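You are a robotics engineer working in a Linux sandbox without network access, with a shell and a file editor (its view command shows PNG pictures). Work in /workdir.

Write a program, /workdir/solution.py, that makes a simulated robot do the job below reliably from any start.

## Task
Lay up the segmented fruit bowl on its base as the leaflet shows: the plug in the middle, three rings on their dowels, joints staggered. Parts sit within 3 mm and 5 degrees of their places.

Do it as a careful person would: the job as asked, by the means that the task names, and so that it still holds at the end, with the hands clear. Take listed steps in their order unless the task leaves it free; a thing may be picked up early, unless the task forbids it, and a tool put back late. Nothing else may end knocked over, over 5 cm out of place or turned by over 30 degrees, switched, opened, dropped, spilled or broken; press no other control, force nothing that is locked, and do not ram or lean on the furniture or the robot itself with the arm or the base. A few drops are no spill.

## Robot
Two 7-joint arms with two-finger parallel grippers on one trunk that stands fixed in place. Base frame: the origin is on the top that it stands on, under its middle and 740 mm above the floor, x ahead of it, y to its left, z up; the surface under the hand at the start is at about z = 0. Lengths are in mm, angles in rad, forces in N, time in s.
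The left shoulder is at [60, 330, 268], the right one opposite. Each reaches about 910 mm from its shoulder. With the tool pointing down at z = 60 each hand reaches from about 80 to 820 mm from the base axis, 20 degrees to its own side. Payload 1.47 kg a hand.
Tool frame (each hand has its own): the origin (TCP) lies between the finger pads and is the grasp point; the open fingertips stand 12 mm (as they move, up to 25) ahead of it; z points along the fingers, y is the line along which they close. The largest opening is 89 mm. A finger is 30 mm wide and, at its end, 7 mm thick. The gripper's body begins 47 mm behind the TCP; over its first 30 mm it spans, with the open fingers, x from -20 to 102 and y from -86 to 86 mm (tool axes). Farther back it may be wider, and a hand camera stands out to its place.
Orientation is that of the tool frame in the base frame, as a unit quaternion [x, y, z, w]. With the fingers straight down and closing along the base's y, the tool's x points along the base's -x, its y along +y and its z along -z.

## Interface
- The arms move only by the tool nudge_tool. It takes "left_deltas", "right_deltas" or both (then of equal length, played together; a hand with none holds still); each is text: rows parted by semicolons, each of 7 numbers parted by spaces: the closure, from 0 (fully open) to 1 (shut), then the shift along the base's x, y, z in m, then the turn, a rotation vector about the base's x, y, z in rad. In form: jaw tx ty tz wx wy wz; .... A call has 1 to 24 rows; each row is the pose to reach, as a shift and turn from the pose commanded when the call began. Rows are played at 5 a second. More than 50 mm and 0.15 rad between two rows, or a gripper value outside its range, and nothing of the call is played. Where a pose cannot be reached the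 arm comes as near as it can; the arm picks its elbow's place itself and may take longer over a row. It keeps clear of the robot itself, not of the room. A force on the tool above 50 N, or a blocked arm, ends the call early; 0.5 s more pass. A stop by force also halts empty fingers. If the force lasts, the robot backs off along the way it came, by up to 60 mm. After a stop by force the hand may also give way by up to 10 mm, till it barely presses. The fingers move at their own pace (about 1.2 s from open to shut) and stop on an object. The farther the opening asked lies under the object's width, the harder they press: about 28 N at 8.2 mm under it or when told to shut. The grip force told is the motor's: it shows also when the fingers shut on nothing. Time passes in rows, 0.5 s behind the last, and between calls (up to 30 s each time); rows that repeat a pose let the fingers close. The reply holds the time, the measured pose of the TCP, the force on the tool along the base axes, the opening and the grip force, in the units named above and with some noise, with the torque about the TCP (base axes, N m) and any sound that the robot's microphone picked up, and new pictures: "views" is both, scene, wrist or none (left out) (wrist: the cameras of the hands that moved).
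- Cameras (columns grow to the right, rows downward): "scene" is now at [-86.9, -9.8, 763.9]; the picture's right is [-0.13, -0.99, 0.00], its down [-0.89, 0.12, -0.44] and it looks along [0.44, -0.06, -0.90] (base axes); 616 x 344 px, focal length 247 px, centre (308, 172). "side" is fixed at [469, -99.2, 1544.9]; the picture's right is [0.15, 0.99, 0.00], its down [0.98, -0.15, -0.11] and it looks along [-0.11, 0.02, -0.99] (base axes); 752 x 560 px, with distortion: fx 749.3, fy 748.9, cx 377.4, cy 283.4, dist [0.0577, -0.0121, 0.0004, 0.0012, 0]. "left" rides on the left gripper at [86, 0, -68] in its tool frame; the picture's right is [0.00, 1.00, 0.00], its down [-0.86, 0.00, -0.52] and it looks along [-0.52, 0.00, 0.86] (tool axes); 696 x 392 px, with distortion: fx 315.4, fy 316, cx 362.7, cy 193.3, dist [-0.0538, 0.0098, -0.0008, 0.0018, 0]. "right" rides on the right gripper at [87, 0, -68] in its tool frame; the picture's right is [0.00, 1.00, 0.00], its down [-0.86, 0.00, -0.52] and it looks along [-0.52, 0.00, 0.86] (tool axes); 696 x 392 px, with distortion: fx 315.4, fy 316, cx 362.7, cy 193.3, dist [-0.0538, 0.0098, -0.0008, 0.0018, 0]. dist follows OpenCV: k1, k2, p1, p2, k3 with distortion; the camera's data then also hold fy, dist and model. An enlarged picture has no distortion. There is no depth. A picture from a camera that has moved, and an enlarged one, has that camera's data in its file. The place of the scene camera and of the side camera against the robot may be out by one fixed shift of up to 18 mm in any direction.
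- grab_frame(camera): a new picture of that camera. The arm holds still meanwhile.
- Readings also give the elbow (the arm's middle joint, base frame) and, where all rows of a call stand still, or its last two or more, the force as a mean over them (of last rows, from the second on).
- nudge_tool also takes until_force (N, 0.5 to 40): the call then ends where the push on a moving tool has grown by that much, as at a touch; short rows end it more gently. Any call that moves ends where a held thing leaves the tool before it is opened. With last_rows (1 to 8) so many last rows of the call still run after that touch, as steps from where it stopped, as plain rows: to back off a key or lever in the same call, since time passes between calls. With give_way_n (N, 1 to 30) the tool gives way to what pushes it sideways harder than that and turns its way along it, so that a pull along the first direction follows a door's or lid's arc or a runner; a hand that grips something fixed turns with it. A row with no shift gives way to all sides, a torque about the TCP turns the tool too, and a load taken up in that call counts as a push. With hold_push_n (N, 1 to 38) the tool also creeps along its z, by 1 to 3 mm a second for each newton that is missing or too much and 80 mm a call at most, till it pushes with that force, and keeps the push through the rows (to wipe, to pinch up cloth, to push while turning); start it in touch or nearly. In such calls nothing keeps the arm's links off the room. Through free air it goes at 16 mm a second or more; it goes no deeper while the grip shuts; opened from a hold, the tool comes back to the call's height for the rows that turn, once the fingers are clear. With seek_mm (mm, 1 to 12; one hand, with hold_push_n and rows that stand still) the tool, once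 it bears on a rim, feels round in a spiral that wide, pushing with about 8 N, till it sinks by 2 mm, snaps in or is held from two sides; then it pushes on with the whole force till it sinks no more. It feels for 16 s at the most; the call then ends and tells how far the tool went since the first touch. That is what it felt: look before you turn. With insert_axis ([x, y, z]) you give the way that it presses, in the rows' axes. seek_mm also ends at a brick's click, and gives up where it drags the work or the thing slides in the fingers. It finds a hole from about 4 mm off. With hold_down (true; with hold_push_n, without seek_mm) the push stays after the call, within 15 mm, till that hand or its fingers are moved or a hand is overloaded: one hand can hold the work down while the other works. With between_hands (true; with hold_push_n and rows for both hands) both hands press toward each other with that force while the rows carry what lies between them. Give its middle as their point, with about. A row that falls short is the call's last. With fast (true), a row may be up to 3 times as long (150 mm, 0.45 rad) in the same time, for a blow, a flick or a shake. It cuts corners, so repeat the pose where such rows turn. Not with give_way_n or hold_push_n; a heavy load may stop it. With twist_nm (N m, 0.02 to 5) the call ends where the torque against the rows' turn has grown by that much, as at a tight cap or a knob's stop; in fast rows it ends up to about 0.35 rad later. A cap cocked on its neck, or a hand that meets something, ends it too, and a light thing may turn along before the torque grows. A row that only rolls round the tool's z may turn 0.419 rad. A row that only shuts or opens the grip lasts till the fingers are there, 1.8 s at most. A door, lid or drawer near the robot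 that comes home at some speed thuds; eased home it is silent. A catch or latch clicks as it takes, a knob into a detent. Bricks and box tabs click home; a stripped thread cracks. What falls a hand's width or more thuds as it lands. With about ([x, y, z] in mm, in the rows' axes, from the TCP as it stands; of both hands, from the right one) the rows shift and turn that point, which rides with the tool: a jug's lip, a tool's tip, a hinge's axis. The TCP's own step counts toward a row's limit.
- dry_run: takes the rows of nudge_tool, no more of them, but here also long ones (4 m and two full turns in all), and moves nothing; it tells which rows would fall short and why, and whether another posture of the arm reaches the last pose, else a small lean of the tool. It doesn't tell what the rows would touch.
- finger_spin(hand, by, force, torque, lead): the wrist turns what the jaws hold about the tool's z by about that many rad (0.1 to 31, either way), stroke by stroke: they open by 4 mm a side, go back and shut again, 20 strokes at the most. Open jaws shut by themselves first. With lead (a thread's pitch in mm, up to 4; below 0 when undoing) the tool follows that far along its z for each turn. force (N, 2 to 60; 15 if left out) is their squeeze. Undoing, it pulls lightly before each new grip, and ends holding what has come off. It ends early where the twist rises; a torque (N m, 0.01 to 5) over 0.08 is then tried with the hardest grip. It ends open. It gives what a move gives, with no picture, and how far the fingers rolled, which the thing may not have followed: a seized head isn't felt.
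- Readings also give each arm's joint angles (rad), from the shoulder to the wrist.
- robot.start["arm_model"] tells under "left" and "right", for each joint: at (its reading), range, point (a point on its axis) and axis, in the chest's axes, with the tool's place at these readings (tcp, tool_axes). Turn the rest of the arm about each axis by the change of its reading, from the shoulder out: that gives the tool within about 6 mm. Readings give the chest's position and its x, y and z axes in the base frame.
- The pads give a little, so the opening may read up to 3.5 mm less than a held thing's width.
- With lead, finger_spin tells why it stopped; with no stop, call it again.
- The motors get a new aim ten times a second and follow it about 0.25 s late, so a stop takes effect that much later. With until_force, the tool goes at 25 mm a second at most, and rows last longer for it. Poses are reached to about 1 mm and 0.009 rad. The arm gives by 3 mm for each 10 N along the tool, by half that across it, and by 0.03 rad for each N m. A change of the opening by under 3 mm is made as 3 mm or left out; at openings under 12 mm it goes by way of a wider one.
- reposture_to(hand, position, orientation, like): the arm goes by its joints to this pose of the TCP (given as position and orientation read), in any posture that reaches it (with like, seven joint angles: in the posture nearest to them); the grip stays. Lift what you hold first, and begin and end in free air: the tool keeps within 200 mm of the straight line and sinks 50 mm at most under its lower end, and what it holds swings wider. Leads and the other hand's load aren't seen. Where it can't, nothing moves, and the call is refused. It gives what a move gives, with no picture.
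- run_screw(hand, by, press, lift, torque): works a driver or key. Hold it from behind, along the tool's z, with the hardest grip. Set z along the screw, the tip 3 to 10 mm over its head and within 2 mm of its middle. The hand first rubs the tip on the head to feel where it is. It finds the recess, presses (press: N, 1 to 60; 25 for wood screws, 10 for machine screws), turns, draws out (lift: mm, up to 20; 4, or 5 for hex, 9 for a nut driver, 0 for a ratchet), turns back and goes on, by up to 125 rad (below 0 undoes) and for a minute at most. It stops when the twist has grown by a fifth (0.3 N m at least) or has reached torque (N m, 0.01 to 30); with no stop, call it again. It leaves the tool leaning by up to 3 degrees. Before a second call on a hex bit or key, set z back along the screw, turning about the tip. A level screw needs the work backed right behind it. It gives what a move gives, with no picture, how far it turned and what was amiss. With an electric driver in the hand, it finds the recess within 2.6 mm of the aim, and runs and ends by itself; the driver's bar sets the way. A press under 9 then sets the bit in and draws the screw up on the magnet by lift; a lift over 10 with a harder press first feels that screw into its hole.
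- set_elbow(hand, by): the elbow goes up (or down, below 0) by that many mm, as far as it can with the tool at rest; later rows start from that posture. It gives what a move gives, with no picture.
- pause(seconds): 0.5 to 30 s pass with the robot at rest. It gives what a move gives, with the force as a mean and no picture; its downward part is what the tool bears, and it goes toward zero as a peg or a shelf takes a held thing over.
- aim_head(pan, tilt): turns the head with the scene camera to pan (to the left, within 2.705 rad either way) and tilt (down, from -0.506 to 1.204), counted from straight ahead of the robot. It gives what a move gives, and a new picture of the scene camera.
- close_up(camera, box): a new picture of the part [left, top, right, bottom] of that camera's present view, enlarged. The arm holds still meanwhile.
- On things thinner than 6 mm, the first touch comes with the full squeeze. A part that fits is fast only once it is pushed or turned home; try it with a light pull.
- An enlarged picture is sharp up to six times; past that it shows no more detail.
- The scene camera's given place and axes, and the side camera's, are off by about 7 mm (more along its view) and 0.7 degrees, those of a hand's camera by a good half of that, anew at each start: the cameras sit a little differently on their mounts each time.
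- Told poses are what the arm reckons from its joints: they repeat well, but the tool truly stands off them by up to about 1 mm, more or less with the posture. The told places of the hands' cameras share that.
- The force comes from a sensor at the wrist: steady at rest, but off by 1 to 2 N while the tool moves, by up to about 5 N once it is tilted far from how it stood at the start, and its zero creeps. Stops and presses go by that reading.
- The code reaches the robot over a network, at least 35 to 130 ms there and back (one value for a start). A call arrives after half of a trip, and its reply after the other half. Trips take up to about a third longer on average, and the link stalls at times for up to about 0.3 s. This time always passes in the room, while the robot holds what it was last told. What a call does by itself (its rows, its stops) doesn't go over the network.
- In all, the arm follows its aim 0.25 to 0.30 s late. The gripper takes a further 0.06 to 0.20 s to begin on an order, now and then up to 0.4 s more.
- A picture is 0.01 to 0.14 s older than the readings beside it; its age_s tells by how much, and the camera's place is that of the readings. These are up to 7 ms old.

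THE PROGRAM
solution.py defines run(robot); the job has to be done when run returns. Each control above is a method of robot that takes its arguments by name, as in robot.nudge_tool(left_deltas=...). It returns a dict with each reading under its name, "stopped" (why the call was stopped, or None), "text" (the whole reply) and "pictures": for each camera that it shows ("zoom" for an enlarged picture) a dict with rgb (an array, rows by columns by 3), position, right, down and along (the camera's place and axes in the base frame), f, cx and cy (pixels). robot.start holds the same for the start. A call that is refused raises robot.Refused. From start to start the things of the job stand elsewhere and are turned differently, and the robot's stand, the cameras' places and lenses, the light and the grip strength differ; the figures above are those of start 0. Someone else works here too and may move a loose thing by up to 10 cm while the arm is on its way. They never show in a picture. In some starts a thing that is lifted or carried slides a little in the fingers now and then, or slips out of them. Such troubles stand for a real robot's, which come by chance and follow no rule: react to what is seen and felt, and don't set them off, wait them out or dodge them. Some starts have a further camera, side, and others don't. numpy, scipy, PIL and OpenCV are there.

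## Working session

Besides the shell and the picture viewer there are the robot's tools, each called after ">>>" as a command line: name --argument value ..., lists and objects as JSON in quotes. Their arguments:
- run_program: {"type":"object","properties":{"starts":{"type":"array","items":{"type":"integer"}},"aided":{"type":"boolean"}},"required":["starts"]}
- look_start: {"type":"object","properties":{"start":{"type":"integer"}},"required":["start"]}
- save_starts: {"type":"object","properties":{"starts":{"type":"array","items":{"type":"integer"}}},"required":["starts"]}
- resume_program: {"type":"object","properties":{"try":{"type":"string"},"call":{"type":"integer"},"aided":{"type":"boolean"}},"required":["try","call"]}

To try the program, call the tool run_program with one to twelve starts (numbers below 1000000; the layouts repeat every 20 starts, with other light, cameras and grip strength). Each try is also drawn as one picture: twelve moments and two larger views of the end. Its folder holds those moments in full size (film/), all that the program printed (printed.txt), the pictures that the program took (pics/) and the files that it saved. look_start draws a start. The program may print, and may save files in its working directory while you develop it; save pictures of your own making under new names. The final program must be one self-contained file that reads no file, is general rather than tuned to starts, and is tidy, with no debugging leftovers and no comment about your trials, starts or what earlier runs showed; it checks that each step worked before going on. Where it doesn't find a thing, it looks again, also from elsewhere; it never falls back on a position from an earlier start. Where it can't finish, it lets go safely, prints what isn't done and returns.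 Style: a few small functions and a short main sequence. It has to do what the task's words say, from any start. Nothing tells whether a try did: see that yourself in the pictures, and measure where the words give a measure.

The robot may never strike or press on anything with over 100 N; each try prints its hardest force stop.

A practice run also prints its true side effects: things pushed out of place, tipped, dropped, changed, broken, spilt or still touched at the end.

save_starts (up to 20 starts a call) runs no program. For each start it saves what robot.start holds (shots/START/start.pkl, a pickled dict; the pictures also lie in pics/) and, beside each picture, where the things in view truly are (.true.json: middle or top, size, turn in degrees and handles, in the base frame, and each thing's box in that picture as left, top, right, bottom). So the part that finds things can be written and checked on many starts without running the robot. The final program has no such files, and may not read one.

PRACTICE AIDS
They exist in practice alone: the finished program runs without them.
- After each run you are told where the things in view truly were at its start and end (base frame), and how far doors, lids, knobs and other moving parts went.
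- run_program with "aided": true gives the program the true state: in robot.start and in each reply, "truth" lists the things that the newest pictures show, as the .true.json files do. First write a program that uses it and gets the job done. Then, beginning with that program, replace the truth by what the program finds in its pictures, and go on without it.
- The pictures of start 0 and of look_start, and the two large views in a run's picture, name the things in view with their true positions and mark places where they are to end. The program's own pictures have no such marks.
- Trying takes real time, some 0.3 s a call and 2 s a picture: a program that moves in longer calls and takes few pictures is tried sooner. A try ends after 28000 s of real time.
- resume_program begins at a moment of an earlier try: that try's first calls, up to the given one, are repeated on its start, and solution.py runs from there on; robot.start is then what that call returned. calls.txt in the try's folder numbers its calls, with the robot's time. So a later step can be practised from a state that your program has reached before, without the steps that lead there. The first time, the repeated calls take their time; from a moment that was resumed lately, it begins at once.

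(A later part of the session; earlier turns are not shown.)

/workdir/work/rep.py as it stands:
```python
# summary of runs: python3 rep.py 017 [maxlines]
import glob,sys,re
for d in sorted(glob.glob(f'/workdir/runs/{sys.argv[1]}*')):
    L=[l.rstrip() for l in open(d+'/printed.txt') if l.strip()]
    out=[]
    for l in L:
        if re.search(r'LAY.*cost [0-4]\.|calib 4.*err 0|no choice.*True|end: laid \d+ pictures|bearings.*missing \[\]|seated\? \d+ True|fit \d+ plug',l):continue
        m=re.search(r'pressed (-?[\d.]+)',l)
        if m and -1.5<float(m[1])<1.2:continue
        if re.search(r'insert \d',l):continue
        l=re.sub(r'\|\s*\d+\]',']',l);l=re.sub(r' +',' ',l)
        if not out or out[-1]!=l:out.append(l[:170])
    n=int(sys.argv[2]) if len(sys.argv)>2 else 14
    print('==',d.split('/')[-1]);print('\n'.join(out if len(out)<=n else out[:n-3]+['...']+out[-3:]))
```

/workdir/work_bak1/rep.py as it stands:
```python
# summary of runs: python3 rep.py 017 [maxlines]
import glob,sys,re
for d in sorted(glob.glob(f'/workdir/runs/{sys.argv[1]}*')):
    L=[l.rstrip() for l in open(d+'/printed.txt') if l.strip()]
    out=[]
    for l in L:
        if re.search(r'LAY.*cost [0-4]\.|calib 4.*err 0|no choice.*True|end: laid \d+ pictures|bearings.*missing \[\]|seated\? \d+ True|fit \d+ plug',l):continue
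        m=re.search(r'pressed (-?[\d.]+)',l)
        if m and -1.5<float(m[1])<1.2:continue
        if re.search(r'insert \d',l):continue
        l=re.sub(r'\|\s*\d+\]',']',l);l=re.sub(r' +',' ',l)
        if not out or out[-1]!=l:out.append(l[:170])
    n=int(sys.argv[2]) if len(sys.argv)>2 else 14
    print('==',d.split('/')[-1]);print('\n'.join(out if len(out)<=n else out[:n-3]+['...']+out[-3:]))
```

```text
truly, at the start (base frame, mm): yew plug middle [216.0, 316.0, 13.0], turned -171.0 degrees; small birch segment middle [236.0, 231.0, 16.0], turned -102.0 degrees; small birch segment middle [296.0, 576.0, 16.0], turned -148.0 degrees; small birch segment middle [205.0, 11.0, 16.0], turned -170.0 degrees; small birch segment middle [507.0, -114.0, 16.0], turned 147.0 degrees; medium walnut segment middle [431.0, 239.0, 16.0], turned 169.0 degrees; medium walnut segment middle [335.0, 0.0, 16.0], turned -105.0 degrees; medium walnut segment middle [519.0, -304.0, 16.0], turned -32.0 degrees; large birch segment middle [372.0, 368.0, 10.0], turned -96.0 degrees; large birch segment middle [539.0, 521.0, 10.0], turned 72.0 degrees; large birch segment middle [233.0, -215.0, 10.0], turned 120.0 degrees; large birch segment middle [383.0, -281.0, 10.0], turned 1.0 degrees; bowl leaflet middle [607.0, 198.0, 133.0], turned -87.0 degrees
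truly, at the end (base frame, mm): yew plug middle [350.0, 107.0, 55.0], turned 49.0 degrees; small birch segment middle [350.0, 163.0, 68.0], turned 91.0 degrees; small birch segment middle [294.0, 107.0, 68.0], turned -180.0 degrees; small birch segment middle [406.0, 107.0, 68.0], turned 0.0 degrees; small birch segment middle [350.0, 51.0, 68.0], turned -90.0 degrees; medium walnut segment middle [301.0, 156.0, 88.0], turned 135.0 degrees; medium walnut segment middle [399.0, 155.0, 88.0], turned 45.0 degrees; medium walnut segment middle [398.0, 58.0, 88.0], turned -45.0 degrees; medium walnut segment middle [300.0, 58.0, 88.0], turned -136.0 degrees; large birch segment middle [269.0, 107.0, 102.0], turned 180.0 degrees; large birch segment middle [349.0, 26.0, 102.0], turned -90.0 degrees; large birch segment middle [350.0, 187.0, 102.0], turned 90.0 degrees; large birch segment middle [430.0, 106.0, 102.0], turned -1.0 degrees; bowl leaflet middle [607.0, 198.0, 133.0], turned -87.0 degrees; rack leaflet middle [322.0, 841.0, 133.0], turned 180.0 degrees
                                                                                                                                                                                                                                                                                                                                                                                                                                                                                                                                                                                                                                                                                                                                                                                                                                                                                                                                                                                                                                                                                                                                                                                                                                                                                                                                                                        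                                                                                                                                                                                                                                                                                                                                                                                                                                                                                                                                                                                                                                                                                                                                                                                                                                                                                                                                                                                                                                                                                                                                                                                      
[ 728| 925] end: laid 13 picks 19 []

start 35: the program ran to its end; ended at 650 s after 417 calls; force stops 0; side effects: none; picture: runs/022_start35/film.png
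truly, at the start (base frame, mm): yew plug middle [263.0, 370.0, 13.0], turned 4.0 degrees; small birch segment middle [258.0, 32.0, 16.0], turned -179.0 degrees; small birch segment middle [326.0, 522.0, 16.0], turned 165.0 degrees; small birch segment middle [202.0, -253.0, 16.0], turned -78.0 degrees; small birch segment middle [412.0, -102.0, 16.0], turned 176.0 degrees; medium walnut segment middle [188.0, 518.0, 16.0], turned -99.0 degrees; medium walnut segment middle [457.0, 249.0, 16.0], turned 8.0 degrees; medium walnut segment middle [143.0, 0.0, 16.0], turned -79.0 degrees; medium walnut segment middle [566.0, -246.0, 16.0], turned -172.0 degrees; large birch segment middle [351.0, 336.0, 10.0], turned 20.0 degrees; large birch segment middle [584.0, 457.0, 10.0], turned 171.0 degrees; large birch segment middle [210.0, -136.0, 10.0], turned -78.0 degrees; large birch segment middle [393.0, -287.0, 10.0], turned 10.0 degrees; bowl leaflet middle [619.0, 85.0, 133.0], turned -90.0 degrees
truly, at the end (base frame, mm): yew plug middle [350.0, 107.0, 55.0], turned 178.0 degrees; small birch segment middle [350.0, 163.0, 68.0], turned 90.0 degrees; small birch segment middle [294.0, 107.0, 68.0], turned -180.0 degrees; small birch segment middle [350.0, 51.0, 68.0], turned -90.0 degrees; small birch segment middle [406.0, 107.0, 68.0], turned 0.0 degrees; medium walnut segment middle [399.0, 59.0, 88.0], turned -45.0 degrees; medium walnut segment middle [301.0, 157.0, 88.0], turned 135.0 degrees; medium walnut segment middle [302.0, 59.0, 88.0], turned -135.0 degrees; medium walnut segment middle [399.0, 157.0, 88.0], turned 45.0 degrees; large birch segment middle [270.0, 108.0, 102.0], turned -180.0 degrees; large birch segment middle [350.0, 189.0,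 102.0], turned 90.0 degrees; large birch segment middle [350.0, 27.0, 102.0], turned -90.0 degrees; large birch segment middle [431.0, 108.0, 102.0], turned 0.0 degrees; rack leaflet middle [322.0, 841.0, 133.0], turned 180.0 degrees
                                                                                                                                                                                                                                                                                                                                                                                                                                                                                                                                                                                                                                                                                                                                                                                                                                                                                                                                                                                                                                                                                                                                                                                                                                                                                                                                                                                                                                                                                                                                                                                                                                                                                                                                                                                                                                                                                                                                                                                                                                                                                                                                                                                                                                                     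                                                                                                                                                                                                                                                                                                         
[ 650| 849] end: laid 13 picks 16 []

start 36: the program ran to its end; ended at 628 s after 408 calls; force stops 0; side effects: none; picture: runs/022_start36/film.png
truly, at the start (base frame, mm): yew plug middle [263.0, 241.0, 13.0], turned -164.0 degrees; small birch segment middle [141.0, 211.0, 16.0], turned 107.0 degrees; small birch segment middle [292.0, 467.0, 16.0], turned -1.0 degrees; small birch segment middle [280.0, -287.0, 16.0], turned -160.0 degrees; small birch segment middle [197.0, 41.0, 16.0], turned 47.0 degrees; medium walnut segment middle [172.0, 453.0, 16.0], turned -81.0 degrees; medium walnut segment middle [450.0, 245.0, 16.0], turned 0.0 degrees; medium walnut segment middle [385.0, -96.0, 16.0], turned 23.0 degrees; medium walnut segment middle [620.0, -224.0, 16.0], turned -179.0 degrees; large birch segment middle [360.0, 276.0, 10.0], turned -4.0 degrees; large birch segment middle [486.0, 551.0, 10.0], turned -108.0 degrees; large birch segment middle [291.0, -119.0, 10.0], turned 0.0 degrees; large birch segment middle [147.0, -130.0, 10.0], turned -175.0 degrees; bowl leaflet middle [623.0, 90.0, 133.0], turned -89.0 degrees
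truly, at the end (base frame, mm): yew plug middle [351.0, 108.0, 57.0], turned -44.0 degrees; small birch segment middle [350.0, 52.0, 68.0], turned -90.0 degrees; small birch segment middle [294.0, 107.0, 68.0], turned 180.0 degrees; small birch segment middle [350.0, 163.0, 68.0], turned 90.0 degrees; small birch segment middle [406.0, 107.0, 68.0], turned 0.0 degrees; medium walnut segment middle [399.0, 59.0, 88.0], turned -45.0 degrees; medium walnut segment middle [301.0, 157.0, 88.0], turned 135.0 degrees; medium walnut segment middle [399.0, 156.0, 88.0], turned 45.0 degrees; medium walnut segment middle [301.0, 59.0, 88.0], turned -135.0 degrees; large birch segment middle [270.0, 108.0, 102.0], turned 180.0 degrees; large birch segment middle [351.0, 188.0, 102.0], turned 90.0 degrees; large birch segment middle [350.0, 27.0, 102.0], turned -90.0 degrees; large birch segment middle [431.0, 107.0, 102.0], turned 0.0 degrees; rack leaflet middle [322.0, 841.0, 133.0], turned 180.0 degrees
                                                                                                                                                                                                                                                                                                                                                                                                                                                                                                                                                                                                                                                                                                                                                                                                                                                                                                                                                                                                                                                                                                                                                                                                                                                                                                                                                                                                                                          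                                                                                                                                                                                                                                                                                                                                                                                                                                                                                                                                                                                                                                                                                                                                                                                                                                                                                                                                                                                                                                                                                                                    
[ 628| 836] end: laid 13 picks 15 []

start 37: the program ran to its end; ended at 776 s after 508 calls; force stops 0; side effects: none; picture: runs/022_start37/film.png
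truly, at the start (base frame, mm): yew plug middle [325.0, -326.0, 13.0], turned -46.0 degrees; small birch segment middle [203.0, -86.0, 16.0], turned -15.0 degrees; small birch segment middle [420.0, 292.0, 16.0], turned -30.0 degrees; small birch segment middle [262.0, -456.0, 16.0], turned 12.0 degrees; small birch segment middle [205.0, -341.0, 16.0], turned 83.0 degrees; medium walnut segment middle [220.0, 96.0, 16.0], turned -63.0 degrees; medium walnut segment middle [451.0, -127.0, 16.0], turned 3.0 degrees; medium walnut segment middle [600.0, -529.0, 16.0], turned -18.0 degrees; medium walnut segment middle [490.0, -530.0, 16.0], turned 7.0 degrees; large birch segment middle [335.0, -52.0, 10.0], turned 3.0 degrees; large birch segment middle [599.0, 203.0, 10.0], turned -105.0 degrees; large birch segment middle [91.0, -519.0, 10.0], turned 158.0 degrees; large birch segment middle [357.0, -569.0, 10.0], turned 2.0 degrees; bowl leaflet middle [610.0, -210.0, 133.0], turned -92.0 degrees
truly, at the end (base frame, mm): yew plug middle [350.0, -193.0, 55.0], turned 75.0 degrees; small birch segment middle [350.0, -249.0, 68.0], turned -90.0 degrees; small birch segment middle [294.0, -193.0, 68.0], turned -180.0 degrees; small birch segment middle [406.0, -193.0, 68.0], turned 0.0 degrees; small birch segment middle [349.0, -137.0, 68.0], turned 90.0 degrees; medium walnut segment middle [398.0, -144.0, 88.0], turned 46.0 degrees; medium walnut segment middle [300.0, -145.0, 88.0], turned 136.0 degrees; medium walnut segment middle [398.0, -242.0, 88.0], turned -44.0 degrees; medium walnut segment middle [301.0, -243.0, 88.0], turned -135.0 degrees; large birch segment middle [349.0, -112.0, 102.0], turned 90.0 degrees; large birch segment middle [269.0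, -194.0, 102.0], turned -180.0 degrees; large birch segment middle [350.0, -274.0, 102.0], turned -90.0 degrees; large birch segment middle [430.0, -192.0, 102.0], turned 0.0 degrees; rack leaflet middle [322.0, 541.0, 133.0], turned 180.0 degrees
                                                                                                                                                                                                                                                                                                                                                                                                                                                                                                                                                                                                                                                                                                                                                                                                                                                                                                                                                                                                                                                                                                                                                                                                                                                                                                                                                                                                                                                                                                                                                                                                                                                                                                                                                                                                                                                                                                                                                                                                                                                                                                                                                                                                                                       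                                                                                                                                                                                                                                                                                                                       
[ 776| 971] end: laid 13 picks 19 []

start 38: the program ran to its end; ended at 603 s after 396 calls; force stops 0; side effects: none; picture: runs/022_start38/film.png
truly, at the start (base frame, mm): yew plug middle [465.0, 129.0, 13.0], turned 51.0 degrees; small birch segment middle [212.0, 209.0, 16.0], turned -130.0 degrees; small birch segment middle [389.0, 522.0, 16.0], turned 22.0 degrees; small birch segment middle [206.0, -243.0, 16.0], turned -82.0 degrees; small birch segment middle [267.0, -95.0, 16.0], turned 171.0 degrees; medium walnut segment middle [261.0, 477.0, 16.0], turned 31.0 degrees; medium walnut segment middle [460.0, 342.0, 16.0], turned 4.0 degrees; medium walnut segment middle [371.0, -75.0, 16.0], turned 6.0 degrees; medium walnut segment middle [509.0, -299.0, 16.0], turned -74.0 degrees; large birch segment middle [382.0, 294.0, 10.0], turned 1.0 degrees; large birch segment middle [528.0, 471.0, 10.0], turned 79.0 degrees; large birch segment middle [138.0, -47.0, 10.0], turned 0.0 degrees; large birch segment middle [360.0, -284.0, 10.0], turned -18.0 degrees; bowl leaflet middle [629.0, 105.0, 133.0], turned -90.0 degrees
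truly, at the end (base frame, mm): yew plug middle [350.0, 107.0, 56.0], turned 91.0 degrees; small birch segment middle [406.0, 107.0, 68.0], turned 0.0 degrees; small birch segment middle [294.0, 107.0, 68.0], turned 180.0 degrees; small birch segment middle [350.0, 163.0, 68.0], turned 90.0 degrees; small birch segment middle [350.0, 51.0, 68.0], turned -90.0 degrees; medium walnut segment middle [398.0, 58.0, 88.0], turned -46.0 degrees; medium walnut segment middle [302.0, 157.0, 88.0], turned 134.0 degrees; medium walnut segment middle [399.0, 156.0, 88.0], turned 44.0 degrees; medium walnut segment middle [301.0, 59.0, 88.0], turned -136.0 degrees; large birch segment middle [269.0, 108.0, 102.0], turned 179.0 degrees; large birch segment middle [351.0, 188.0, 102.0], turned 90.0 degrees; large birch segment middle [431.0, 106.0, 102.0], turned 0.0 degrees; large birch segment middle [349.0, 27.0, 102.0], turned -90.0 degrees; rack leaflet middle [322.0, 841.0, 133.0], turned 180.0 degrees
                                                                                                                                                                                                                                                                                                                                                                                                                                                                                                                                                                                                                                                                                                                                                                                                                                                                                                                                                                                                                                                                                                                                                                                                                                                                                                                                                                                                                                           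                                                                                                                                                                                                                                                                                                                                                                                                                                                                                                                                                                                                                                                                                                                                                                                                                                                                                                                                                                                                                                                                                                                   
[ 603| 809] end: laid 13 picks 14 []

start 39: the program ran to its end; ended at 574 s after 389 calls; force stops 0; side effects: none; picture: runs/022_start39/film.png
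truly, at the start (base frame, mm): yew plug middle [260.0, 16.0, 13.0], turned 14.0 degrees; small birch segment middle [197.0, 384.0, 16.0], turned 135.0 degrees; small birch segment middle [390.0, 520.0, 16.0], turned 84.0 degrees; small birch segment middle [119.0, -207.0, 16.0], turned 2.0 degrees; small birch segment middle [462.0, -102.0, 16.0], turned 31.0 degrees; medium walnut segment middle [211.0, 506.0, 16.0], turned 107.0 degrees; medium walnut segment middle [471.0, 278.0, 16.0], turned -1.0 degrees; medium walnut segment middle [592.0, -209.0, 16.0], turned 23.0 degrees; medium walnut segment middle [256.0, -49.0, 16.0], turned 89.0 degrees; large birch segment middle [360.0, 342.0, 10.0], turned 176.0 degrees; large birch segment middle [570.0, 442.0, 10.0], turned 6.0 degrees; large birch segment middle [151.0, 97.0, 10.0], turned -106.0 degrees; large birch segment middle [384.0, -260.0, 10.0], turned 35.0 degrees; bowl leaflet middle [629.0, 107.0, 133.0], turned -90.0 degrees
truly, at the end (base frame, mm): yew plug middle [350.0, 108.0, 57.0], turned 94.0 degrees; small birch segment middle [350.0, 51.0, 68.0], turned -90.0 degrees; small birch segment middle [294.0, 107.0, 68.0], turned -180.0 degrees; small birch segment middle [350.0, 163.0, 68.0], turned 91.0 degrees; small birch segment middle [406.0, 107.0, 68.0], turned 0.0 degrees; medium walnut segment middle [399.0, 58.0, 88.0], turned -44.0 degrees; medium walnut segment middle [301.0, 57.0, 88.0], turned -135.0 degrees; medium walnut segment middle [398.0, 156.0, 88.0], turned 46.0 degrees; medium walnut segment middle [300.0, 155.0, 88.0], turned 135.0 degrees; large birch segment middle [269.0, 106.0, 102.0], turned -180.0 degrees; large birch segment middle [351.0, 25.0, 102.0],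 turned -90.0 degrees; large birch segment middle [349.0, 188.0, 102.0], turned 90.0 degrees; large birch segment middle [430.0, 108.0, 102.0], turned 0.0 degrees; rack leaflet middle [322.0, 841.0, 133.0], turned 180.0 degrees
                                                                                                                                                                                                                                                                                                                                                                                                                                                                                                                                                                                                                                                                                                                                                                                                                                                                                                                                                                                                                                                                                                                                                                                                                                                                                                                                                                                                                                                                                                                                                                                                                                                                                                                                                                                                                                                                                                                                                                                                                                                                                                                                                                                                                                                            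                                                                                                                                                                                                                                                                                                  
[ 574| 757] end: laid 13 picks 14 []

start 25: the program ran to its end; ended at 595 s after 387 calls; force stops 0; side effects: none; picture: runs/022_start25/film.png
truly, at the start (base frame, mm): yew plug middle [175.0, 150.0, 13.0], turned 171.0 degrees; small birch segment middle [279.0, 242.0, 16.0], turned 161.0 degrees; small birch segment middle [351.0, 449.0, 16.0], turned 26.0 degrees; small birch segment middle [93.0, -189.0, 16.0], turned 54.0 degrees; small birch segment middle [386.0, -86.0, 16.0], turned -2.0 degrees; medium walnut segment middle [214.0, 441.0, 16.0], turned 140.0 degrees; medium walnut segment middle [440.0, 251.0, 16.0], turned -176.0 degrees; medium walnut segment middle [307.0, -28.0, 16.0], turned 8.0 degrees; medium walnut segment middle [596.0, -234.0, 16.0], turned 166.0 degrees; large birch segment middle [362.0, 287.0, 10.0], turned -1.0 degrees; large birch segment middle [482.0, 447.0, 10.0], turned 169.0 degrees; large birch segment middle [162.0, 33.0, 10.0], turned -139.0 degrees; large birch segment middle [350.0, -309.0, 10.0], turned -18.0 degrees; bowl leaflet middle [619.0, 136.0, 133.0], turned -90.0 degrees
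truly, at the end (base frame, mm): yew plug middle [350.0, 107.0, 55.0], turned -29.0 degrees; small birch segment middle [350.0, 51.0, 68.0], turned -90.0 degrees; small birch segment middle [294.0, 107.0, 68.0], turned 180.0 degrees; small birch segment middle [350.0, 163.0, 68.0], turned 90.0 degrees; small birch segment middle [406.0, 107.0, 68.0], turned 0.0 degrees; medium walnut segment middle [400.0, 58.0, 88.0], turned -45.0 degrees; medium walnut segment middle [302.0, 156.0, 88.0], turned 135.0 degrees; medium walnut segment middle [400.0, 156.0, 88.0], turned 45.0 degrees; medium walnut segment middle [302.0, 58.0, 88.0], turned -135.0 degrees; large birch segment middle [351.0, 188.0, 102.0], turned 90.0 degrees; large birch segment middle [270.0, 107.0, 102.0], turned 180.0 degrees; large birch segment middle [432.0, 107.0, 102.0], turned 0.0 degrees; large birch segment middle [351.0, 26.0, 102.0], turned -90.0 degrees; rack leaflet middle [322.0, 841.0, 133.0], turned 180.0 degrees
                                                                                                                                                                                                                                                                                                                                                                                                                                                                                                                                                                                                                                                                                                                                                                                                                                                                                                                                                                                                                                                                                                                                                                                                                                                                                                                                                                                                                                          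                                                                                                                                                                                                                                                                                                                                                                                                                                                                                                                                                                                                                                                                                                                                                                                                                                                                                                                                                                                                                                                                                                                    
[ 595| 776] end: laid 13 picks 14 []
```

```bash
cd /workdir; python3 work/rep.py 022 9 | cut -c1-150; grep -h LOST runs/022*/printed.txt | cut -c1-170
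```

```text
== 022_start20
[ 48] FETCH medium [ 421. -217.] right phi 0 lean 0 w 38 open 52 pull 0 cost 0.0 7.2s
[ 78] FETCH medium [440. -60.] right phi -24 lean 0 w 38 open 52 pull 15 cost 3.0 1.5s
[ 158] pressed -2.1
[ 218] held 28 small [ 0.7 -0.5 -0.3 -2.8 0. 0.5] 0.85 177
[ 250] held 34 small [ 0.2 0.1 -1.2 -2.1 5.4 0.6] 0.88 197
[ 263] FETCH small [ 205. -401.] right phi 11 lean 30 w 38 open 52 pull 0 cost 3.0 1.6s
...
[ 530] held 78 large [ 0.2 -0.3 -7.5 0.4 -0.3 0.2] 0.96 164
[ 579] FETCH large [ 63. -173.] left phi 34 lean 0 w 33 open 47 pull 0 cost 2.8 1.3s
[ 658] end: laid 13 picks 17 []
== 022_start21
[ 158] fit 25 base [ 0.2 -0.1 -0.2 0.4 0.1 0.2] 0.65 308
[ 174] note 28 10 missing ['large'] []
[ 192] fit 31 base [ 0.5 0.4 -0.1 0. -0. 0. ] 0.61 371
[ 195] fit 32 base [ 0.4 0.2 -0.2 0. -0. -0. ] 0.56 319
[ 209] note 34 9 missing ['medium'] []
[ 224] held 36 small [-1.7 -0.6 -6.1 2.6 -0.6 0.1] 0.74 187
[ 242] LAY small [102. 27.] left phi 18 lean 15 w 38 open 52 pull 15 cost 5.3 0.2s
Not done: no medium part was found within reach. Parts still to be laid: 0 plug, 0 small, 1 medium, 4 large.
[ 386] end: laid 8 picks 8 []
== 022_start25
[ 128] between 18 True 0.65 [-0.1 0.3 -0. ]
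[ 138] held 19 small [-1.9 -0.2 -7. 2.7 -0.3 0.3] 0.77 204
[ 138] fit 19 base [ 0.2 0. -0.2 0.2 -0.1 -0. ] 0.65 324
[ 140] fit 20 base [ 0.2 0. -0.5 0.3 -0.1 -0.1] 0.59 307
[ 144] fit 21 base [ 0.4 0. -0.6 0.2 -0.1 -0.2] 0.57 303
[ 212] held 32 small [-2.8 0. -3. 2.2 -0.2 -0. ] 0.92 185
...
[ 356] between 50 True 0.63 [ 0.1 0.2 -0. ]
[ 470] held 69 large [ -0.3 -0.7 -13.2 0.6 0.2 -0.2] 0.94 160
[ 595] end: laid 13 picks 14 []
== 022_start26
a plug part is not where it was
[ 174] pressed -1.6
[ 286] fit 38 base [-1. 0.5 -0.4 -0.1 -0.1 -0. ] 0.63 369
[ 324] fit 44 base [-1.1 0.3 -1. -0.1 0. -0.1] 0.61 420
[ 388] insert None [295. 162. 82.] [ 0.4 -0.6 10.2 0.5 0.7 1.8] [-0.3 -0.5 -0.8] w 37.6
[ 506] held 77 large [-0.2 -0.2 2.9 0.4 1.8 -0.3] 0.98 146
[ 580] held 89 large [ 0.1 -0.2 2.7 0.5 -0.1 -0.1] 0.92 146
[ 612] insert None [442. 106. 102.] [ 1.1 -1.3 11.2 0.1 0.3 -0.1] [-0.2 0.5 0.6] w 33.1
[ 626] end: laid 13 picks 16 []
== 022_start32
[ 78] FETCH large [ 184. -317.] right phi 13 lean 45 w 33 open 47 pull 0 cost 7.9 1.0s
[ 87] dry run refuses right [ 184.8 -296.2 31.5 -70.2 45. -0. ]
the robot is in its own way
[ 93] no choice [('large', array([ 185., -318.]))] False 0.8s
a plug part is not where it was
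[ 116] no choice [('large', array([ 184., -313.]))] False 2.0s
...
[ 737] no choice [('large', array([ 185., -317.]))] False 0.8s
Not done: no large part was found within reach. Parts still to be laid: 0 plug, 0 small, 0 medium, 1 large.
[ 737] end: laid 12 picks 20 []
== 022_start33
[ 193] between 29 False 0.13 [0. 0. 0.]
a small part is not where it was
[ 194] FETCH small [238. 284.] left phi 11 lean 30 w 38 open 52 pull 0 cost 3.0 2.5s
[ 267] FETCH small [ 207. -402.] left phi -30 lean 55 w 38 open 52 pull 0 cost 6.5 0.7s
a large part is not where it was
[ 647] end: laid 13 picks 17 []
== 022_start34
[ 84] FETCH medium [332. -8.] right phi -23 lean 0 w 8 open 22 pull 0 cost 7.0 1.4s
[ 98] between 15 True 0.64 [-0. 0.1 -0. ]
[ 117] FETCH plug [215. 314.] left phi 40 lean 30 w 30 open 44 pull 0 cost 3.0 3.4s
a plug part is not where it was
[ 136] FETCH plug [217. 314.] left phi 60 lean 30 w 30 open 44 pull 0 cost 3.0 1.5s
a plug part is not where it was
...
[ 493] joints differ right [ 7. 0. 3. 23. -0. 9. 18.] [11. 0. -1. 23. 0. 9. 18.]
[ 518] between 69 True 0.61 [ 0.5 -0.1 -0. ]
[ 728] end: laid 13 picks 19 []
== 022_start35
[ 76] FETCH plug [264. 370.] left phi 40 lean 15 w 30 open 44 pull 0 cost 1.5 4.7s
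a plug part is not where it was
[ 95] FETCH plug [263. 370.] left phi -20 lean 15 w 30 open 44 pull 0 cost 1.5 2.1s
[ 136] joints differ left [ 0. 0. -3. 23. 0. 9. 28.] [-5. 0. 2. 23. -0. 9. 28.]
[ 176] pressed -1.6
[ 295] FETCH small [ 204. -261.] right phi 30 lean 15 w 38 open 52 pull 0 cost 3.5 1.5s
[ 412] between 57 True 0.54 [ 0.6 -0.3 -0. ]
[ 456] between 63 True 0.59 [ 0.5 0.4 -0. ]
[ 650] end: laid 13 picks 16 []
== 022_start36
[ 237] FETCH small [138. 216.] left phi -23 lean 30 w 38 open 52 pull 0 cost 4.0 1.6s
[ 330] held 44 medium [-1.2 -0.7 -7.8 2.2 -0.1 -0.1] 0.92 197
[ 352] between 49 True 0.61 [-0.2 0.3 -0. ]
[ 387] between 55 True 0.63 [ 0.1 -0.4 -0. ]
[ 425] between 61 True 0.56 [-0.2 -0.2 -0. ]
[ 483] joints differ left [ 2. -0. 3. 22. -0. 9. -11.] [ 14. -0. -8. 22. -0. 9. -10.]
...
a large part slipped out of the left hand
[ 516] note 74 3 missing [] []
[ 628] end: laid 13 picks 15 []
== 022_start37
[ 77] FETCH medium [ 460. -126.] right phi 5 lean 15 w 38 open 52 pull 15 cost 2.5 1.3s
[ 115] FETCH large [346. -51.] right phi 0 lean 0 w 33 open 47 pull 15 cost 2.5 2.1s
[ 198] held 22 plug [ 0.2 -0. 0.1 0.2 -3.9 0. ] 0.97 71
[ 213] pressed -1.8
[ 245] fit 28 base [-0.6 0. -0.5 0.5 0.1 0.2] 0.59 300
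[ 273] fit 33 base [-0.3 -0.1 -0.5 0.7 0.1 -0. ] 0.65 358
...
[ 706] FETCH large [ 81. -513.] right phi 4 lean 15 w 33 open 47 pull 0 cost 1.5 0.8s
[ 764] held 107 large [-1.1 0.3 -6.4 1.3 1.9 0.1] 0.94 163
[ 776] end: laid 13 picks 19 []
== 022_start38
[ 82] insert None [351. 108. 56.] [-1. -0.8 6.5 -0.1 -0. -0.2] [-0.4 -0.1 0.9] w 30.0
[ 142] fit 23 base [-1. -0.8 -0.1 0.1 -0. 0.1] 0.59 296
[ 237] FETCH small [ 208. -246.] left phi 24 lean 0 w 38 open 52 pull 0 cost 2.0 1.8s
[ 339] held 47 medium [-1.6 0.3 -4.3 1.8 0.2 -0.1] 0.73 199
[ 397] between 58 True 0.58 [ 0.5 0. -0. ]
[ 408] joints differ right [ 7. 0. 3. 22. -0. 9. 18.] [12. 0. -1. 22. 0. 9. 18.]
[ 534] between 82 True 0.60 [-0.5 0.3 -0. ]
[ 603] end: laid 13 picks 14 []
== 022_start39
[ 108] seated? 16 False 0.54
[ 226] FETCH small [ 127. -206.] left phi 35 lean 30 w 38 open 52 pull 0 cost 5.0 0.9s
[ 532] held 84 large [ 0.6 -0.1 2.7 0.1 1.2 0.1] 0.85 142
[ 574] end: laid 13 picks 14 []
[ 522| 613]    LOST [100.8 191.2  66.2   5.   45.1   0.1] 8.1 after 40.7 s (481.7, array([416.8,  -5.9,  72.9]))
[ 563| 661]    LOST [296.4 258.8 150.1  90.7  30.3  -0.2] 0.0 after 8.1 s (554.5, array([ 54.9, 197.6,  96.8]))
[ 514| 623]    LOST [453.2 284.6 175.9 130.1  -0.2  -0.7] 0.0 after 2.9 s (511.0, array([481.7, 540.5,  73.2]))
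[ 438| 513]    LOST [ 497.  -528.4   73.1  -82.8   -0.2    0.5] 22.4 after 35.6 s (402.4, array([222.8,  89.1,  72.2]))
[ 593| 735]    LOST [ 280.9  273.3   72.5 -122.5    0.1    0.1] 0.0 after 30.0 s (563.2, array([595.4, 192.2,  72.7]))
[ 625| 767]    LOST [250.6 259.   58.9  36.6   0.2   0.1] 0.0 after 61.9 s (563.2, array([595.4, 192.2,  72.7]))
```

```bash
cd /workdir && wc -l work/p*.py && cat work/build.sh && cat work/p1_shapes.py
```

```text
  288 work/p1_shapes.py
  333 work/p2_vision.py
  347 work/p3_motion.py
  499 work/p4_task.py
  121 work/p5_debug.py
    4 work/pv.py
 1592 total
#!/bin/bash
cd /workdir
cat work/p1_shapes.py work/p2_vision.py work/p3_motion.py work/p4_task.py > solution.py
if [ "$1" != final ]; then cat work/p5_debug.py >> solution.py; fi
if [ "$1" = quiet ]; then echo "VERBOSE = False" >> solution.py; fi
python3 -c "import ast;ast.parse(open('solution.py').read())" && wc -l solution.py
"""Lay up the segmented fruit bowl: the plug, then three staggered rings on their dowels.

Lengths are in mm and angles in degrees, except joint angles (rad). A pose is a 4 x 4 matrix in
the base frame. The "hand frame" is the tool frame turned half round its y, so that its z is up
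when the fingers point down; the hand's camera then sits on its -x side.
"""
import contextlib
import functools
import itertools
from collections import namedtuple

import cv2
import numpy as np
from scipy import ndimage
from scipy.optimize import least_squares
from scipy.spatial.distance import cdist
from scipy.spatial.transform import Rotation

MAT, BIRCH, WALNUT, YEW, PAPER, UNKNOWN = range(6)
# holes and dowels: (radius, angle to either side); seat: height, and turn of the first seat
Kind = namedtuple("Kind", "wood inner outer height holes dowels seat turn count")
KINDS = {
    "base": Kind(BIRCH, 0, 75.6, 52, None, (56, 30), 0, 0, 1),
    "plug": Kind(YEW, 0, 15, 25, None, None, 44, 0, 1),
    "small": Kind(BIRCH, 45, 80, 20, (56, 30), (70, 22.5), 52, 0, 4),
    "medium": Kind(WALNUT, 60, 96, 20, (70, 22.5), (86, 22.5), 72, 45, 4),
    "large": Kind(BIRCH, 76, 108, 20, (86, 22.5), None, 92, 0, 4),
}
ORDER = ("plug", "small", "medium", "large")
DOWEL_RADIUS, DOWEL_HEIGHT, HOLE_RADIUS, SOCKET_RADIUS, JOINT_GAP = 4, 12, 4.4, 15.2, 0.4
STAND_RADIUS, STAND_HEIGHT, PLUG_FACE = 55, 34, 13.8
LEAFLET_WIDTH, LEAFLET_DEPTH, LEAFLET_HEIGHT, LEAFLET_RUN = 420, 195, 265, 140
FLIP = np.diag([-1.0, 1.0, -1.0, 1.0])
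# turns a segment over in its place
OVERTURN = np.array([(1.0, 0, 0, 0), (0, -1, 0, 0), (0, 0, -1, KINDS["small"].height), (0, 0, 0, 1)])
inv = np.linalg.inv
norm = np.linalg.norm


class Stuck(Exception):
    """The job cannot go on."""


class Setback(Exception):
    """A step failed or would fail; another way may still work."""


# ---------------------------------------------------------------- geometry

def pose(x=0.0, y=0.0, z=0.0, yaw=0.0, pitch=0.0, roll=0.0):
    matrix = np.eye(4)
    matrix[:3, :3] = Rotation.from_euler("ZYX", [yaw, pitch, roll], degrees=True).as_matrix()
    matrix[:3, 3] = x, y, z
    return matrix


def numbers(matrix):
    """The six numbers that pose() takes."""
    return np.r_[matrix[:3, 3], Rotation.from_matrix(matrix[:3, :3]).as_euler("ZYX", degrees=True)]


def twist(vector):
    """Pose from a shift and a rotation vector."""
    matrix = np.eye(4)
    matrix[:3, :3] = cv2.Rodrigues(np.radians(vector[3:6], dtype=float))[0]
    matrix[:3, 3] = vector[:3]
    return matrix


def offset(start, end):
    """Shift and rotation vector, in the base's axes, from one pose to another."""
    turn = cv2.Rodrigues(end[:3, :3] @ start[:3, :3].T)[0][:, 0]
    return np.concatenate([end[:3, 3] - start[:3, 3], np.degrees(turn)])


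def shifted(matrix, shift):
    return twist(np.r_[shift, 0, 0, 0]) @ matrix


def steps(start, end, shift=35, turn=7):
    """Poses on the straight way from start to end, no farther apart than shift and turn."""
    whole = offset(start, end)
    count = int(max(norm(whole[:3]) / shift, norm(whole[3:]) / turn)) + 1
    turned = shifted(start, -start[:3, 3])
    return [shifted(twist(whole * (index + 1) / count) @ turned, start[:3, 3]) for index in range(count)]


def moved(matrix, points):
    return points @ matrix[:3, :3].T + matrix[:3, 3]


def swept(poses, points):
    """The points at each of the poses."""
    return points @ poses[:, :3, :3].transpose(0, 2, 1) + poses[:, None, :3, 3]


def polar(radius, angle, z=0.0):
    angle = np.radians(angle)
    return np.stack(np.broadcast_arrays(radius * np.cos(angle), radius * np.sin(angle), z), -1)


def bearing(vector):
    return np.degrees(np.arctan2(vector[1], vector[0]))


def lattice(*axes):
    return np.array(list(itertools.product(*axes)), float)


def arc(centre, radius, start, end, spacing=2.5):
    """Points and tangents along a level arc."""
    count = max(5, int(np.radians(end - start) * radius / spacing))
    angles = start + (np.arange(count) + 0.5) / count * (end - start)
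    return np.hstack([centre + polar(radius, angles), polar(1, angles + 90)])


def line(start, end, spacing=2.0):
    """Points and tangents along a straight edge."""
    length = norm(end - start)
    shares = np.linspace(0, 1, max(3, int(length / spacing)) + 2)[1:-1, None]
    return np.hstack([start + shares * (end - start), 0 * shares + (end - start) / length])


def peg_outline(foot, radius, height, eye):
    """The sides of an upright cylinder, as seen from eye."""
    near, half = bearing(eye - foot), np.degrees(np.arccos(min(1, radius / norm((eye - foot)[:2])))) - 3
    return [line(side, side + (0, 0, height), 1.5) for side in foot + polar(radius, (near - half, near + half))]


def dowel_outline(foot, eye):
    near, height = bearing(eye - foot), DOWEL_HEIGHT - 1.5
    return [arc(foot, DOWEL_RADIUS, near - 70, near + 70, 1.5), *peg_outline(foot, DOWEL_RADIUS, height, eye),
            arc(foot + (0, 0, height), DOWEL_RADIUS, near + 100, near + 260, 1.5)]


class Thing:
    """The base, the plug or a segment. Its frame lies on its underside, on the bowl's axis."""

    def __init__(self, name, where):
        self.name, self.kind, self.pose, self.trust = name, KINDS[name], where, -np.inf
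        kind = self.kind
        self.pivot = np.array([(kind.inner + kind.outer) / 2 if kind.inner else 0, 0, kind.height / 2])
        quarters = (0, 90, 180, 270) if name == "base" else (0,)
        self.dowels = [polar(kind.dowels[0], quarter + side * kind.dowels[1], kind.height)
                       for quarter in quarters for side in (-1, 1)] if kind.dowels else []
        # where it first meets its seat: its two holes, or its lower rim
        self.mouths = (polar(kind.holes[0], (-kind.holes[1], kind.holes[1])) if kind.holes else
                       polar(kind.outer, (0, 120, 240)))

    @property
    def middle(self):
        return moved(self.pose, self.pivot)

    @property
    def flat(self):
        """Whether it lies upright on the mat."""
        return self.pose[2, 2] > 0.9999 and abs(self.pose[2, 3]) < 0.5

    def distance(self, points):
        """Signed distance of points from the thing; it errs on the near side."""
        kind = self.kind
        x, y, z = np.moveaxis((points - self.pose[:3, 3]) @ self.pose[:3, :3], -1, 0)
        radius, y, x = np.hypot(x, y), abs(y), x if kind.inner else abs(x)
        gap = np.maximum(radius - kind.outer, abs(z - kind.height / 2) - kind.height / 2)
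        if kind.inner:
            gap = np.maximum(gap, np.maximum(kind.inner - radius, (y - x) * 0.707 + JOINT_GAP))
        if self.name == "plug":
            gap = np.maximum(gap, 0.9 * (radius - PLUG_FACE) + 0.45 * (abs(z - kind.height / 2) - kind.height / 2))
        if self.name == "base":
            gap = np.maximum(gap, np.minimum(STAND_HEIGHT - z, radius - STAND_RADIUS))
            x, y = np.maximum(x, y), np.minimum(x, y)
        if kind.dowels:
            foot = self.dowels[1]
            gap = np.minimum(gap, np.maximum(np.hypot(x - foot[0], y - foot[1]) - DOWEL_RADIUS,
                                             abs(z - foot[2]) - DOWEL_HEIGHT))
        return gap

    def edges(self, eye):
        """Points and tangents of the edges that may show from eye, in the base frame."""
        kind, eye = self.kind, moved(inv(self.pose), eye)
        top = np.array([0, 0, kind.height])
        found = [edge for foot in self.dowels for edge in dowel_outline(foot, eye)]
        if self.name == "base":
            found += [arc(top, kind.outer, 0, 360), arc(top, SOCKET_RADIUS, 0, 360)]
        elif self.name == "plug":
            found += [arc(face, PLUG_FACE, 0, 360, 1.5) for face in (0 * top, top)]
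            found += peg_outline(np.array([0, 0, 2.0]), kind.outer, kind.height - 4, eye)
        else:
            for face in (0 * top, top):
                found += [arc(face, radius, -43, 43) for radius in (kind.inner, kind.outer)]
                for side in (-1, 1):
                    back = face + polar(JOINT_GAP, -45 * side)
                    found.append(line(back + polar(kind.inner, 45 * side), back + polar(kind.outer, 45 * side)))
                found += [arc(face + mouth, HOLE_RADIUS, 0, 360, 1.5) for mouth in self.mouths]
        found = np.vstack(found)
        return moved(self.pose, found[:, :3]), found[:, 3:] @ self.pose[:3, :3].T

    def layer(self, depth=0):
        """Points so far under its top, a little inside the rim."""
        kind = self.kind
        angles = np.linspace(-41, 41, 12) if kind.inner else np.arange(0, 360, 45)
        radii = np.linspace(kind.inner + 5, kind.outer - 5, 3)
        return moved(self.pose, polar(radii[:, None], angles, kind.height - depth).reshape(-1, 3))

    def overlaps(self, other):
        return min(self.distance(other.layer(10)).min(), other.distance(self.layer(10)).min()) < 0

    def hull(self):
        """Points on the rims of its top and underside, and on its dowels."""
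        kind = self.kind
        angles = np.linspace(-45, 45, 19) if kind.inner else np.arange(0, 360, 15)
        floor = STAND_HEIGHT if self.name == "base" else 0
        rims = [polar(radius, angles, z) for radius in (kind.inner, (kind.inner + kind.outer) / 2, kind.outer)
                for z in (floor, kind.height)]
        return moved(self.pose, np.vstack(rims + [foot + [0, 0, DOWEL_HEIGHT] for foot in self.dowels]))


class Leaflet:
    """The leaning leaflet. Its frame lies in the middle of its front edge, x to its back."""

    def __init__(self, where, width=LEAFLET_WIDTH):
        self.pose, self.width = where, width

    def distance(self, points):
        x, y, z = np.moveaxis(moved(inv(self.pose), points), -1, 0)
        face = (z * LEAFLET_RUN - x * LEAFLET_HEIGHT) / np.hypot(LEAFLET_RUN, LEAFLET_HEIGHT)
        return np.max([face, abs(y) - self.width / 2, z - LEAFLET_HEIGHT, x - LEAFLET_DEPTH], 0)

    def hull(self):
        sides = (-self.width / 2, self.width / 2)
        return moved(self.pose, np.vstack([lattice((0, LEAFLET_DEPTH), sides, (0,)),
                                           lattice((LEAFLET_RUN, LEAFLET_DEPTH), sides, (LEAFLET_HEIGHT,))]))


class Room:
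    """The walls, the window sill and the next bench round the base, and the robot's columns."""

    def __init__(self, base, feet):
        self.base, self.feet = base, feet

    def distance(self, points):
        x, y, z = np.moveaxis(points - self.base.pose[:3, 3], -1, 0)
        gaps = [398 - x, y + 603, np.maximum(y + 567, 183 - z), np.max([y + 514, abs(z - 198) - 15, x - 200], 0),
                np.maximum(630 - y, z - 270)]
        x, y, z = np.moveaxis(points, -1, 0)
        gaps += [np.maximum(np.hypot(x - foot[0], y - foot[1]) - 64, z - 335) for foot in self.feet]
        gaps += [np.hypot(x + 0.15 * (z - 110), y) - 25, np.maximum(np.hypot(x, y) - 51, z - 78),
                 np.max([abs(x) - 71, abs(y) - 29, abs(z - 93) - 21], 0)]
        return np.min(gaps, 0)


def clearance(points, obstacles):
    return np.min([obstacle.distance(points).min(-1) for obstacle in obstacles], 0)


def tip_reach(opening):
    """How far the fingertips stand ahead of the TCP: the fingers swing on 55 mm links."""
    return np.sqrt(55 ** 2 - (opening / 2 - 9) ** 2) - 29.9


def finger_thickness(height):
    return np.interp(height, (0, 10, 11, 38, 42, 73, 80, 104), (7, 7, 13.5, 13.5, 17, 48, 48, 28))


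class Fingers:
    """The two fingers, as what they hide from the hand's camera."""

    def __init__(self, where, opening):
        self.pose, self.opening = where, opening

    def distance(self, points):
        x, y, z = np.moveaxis(moved(inv(self.pose), points), -1, 0)
        out, height = abs(y) - self.opening / 2, z + tip_reach(self.opening)
        return np.max([abs(x) - 15.5, -out, out - finger_thickness(height), -height], 0)


@functools.cache
def hand_hull(opening):
    """Points on the fingers and, with some room to spare, on the gripper and its camera."""
    heights = np.r_[0:80:5.5, 80:105:12]
    fingers = [(x * (15 if height < 67 else 7), side * (opening / 2 + out), height - tip_reach(opening))
               for height in heights for out in (0, finger_thickness(height))
               for x in (-1, -0.5, 0, 0.5, 1) for side in (-1, 1)]
    body = lattice(np.linspace(-27, 27, 4), np.linspace(-55, 55, 7), (45, 70, 95, 120, 145))
    camera = lattice((-114, -95, -76), (-16, 0, 16), (62, 82, 104))
    fittings = np.vstack([lattice((58,), (-20, 20), (82, 122)), lattice((0,), (-57, 57), (150, 175))])
    flange = np.vstack([polar(44, np.arange(0, 360, 30), z) for z in (150, 175, 200, 225)])
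    return np.vstack([fingers, body, camera, fittings, flange])
```

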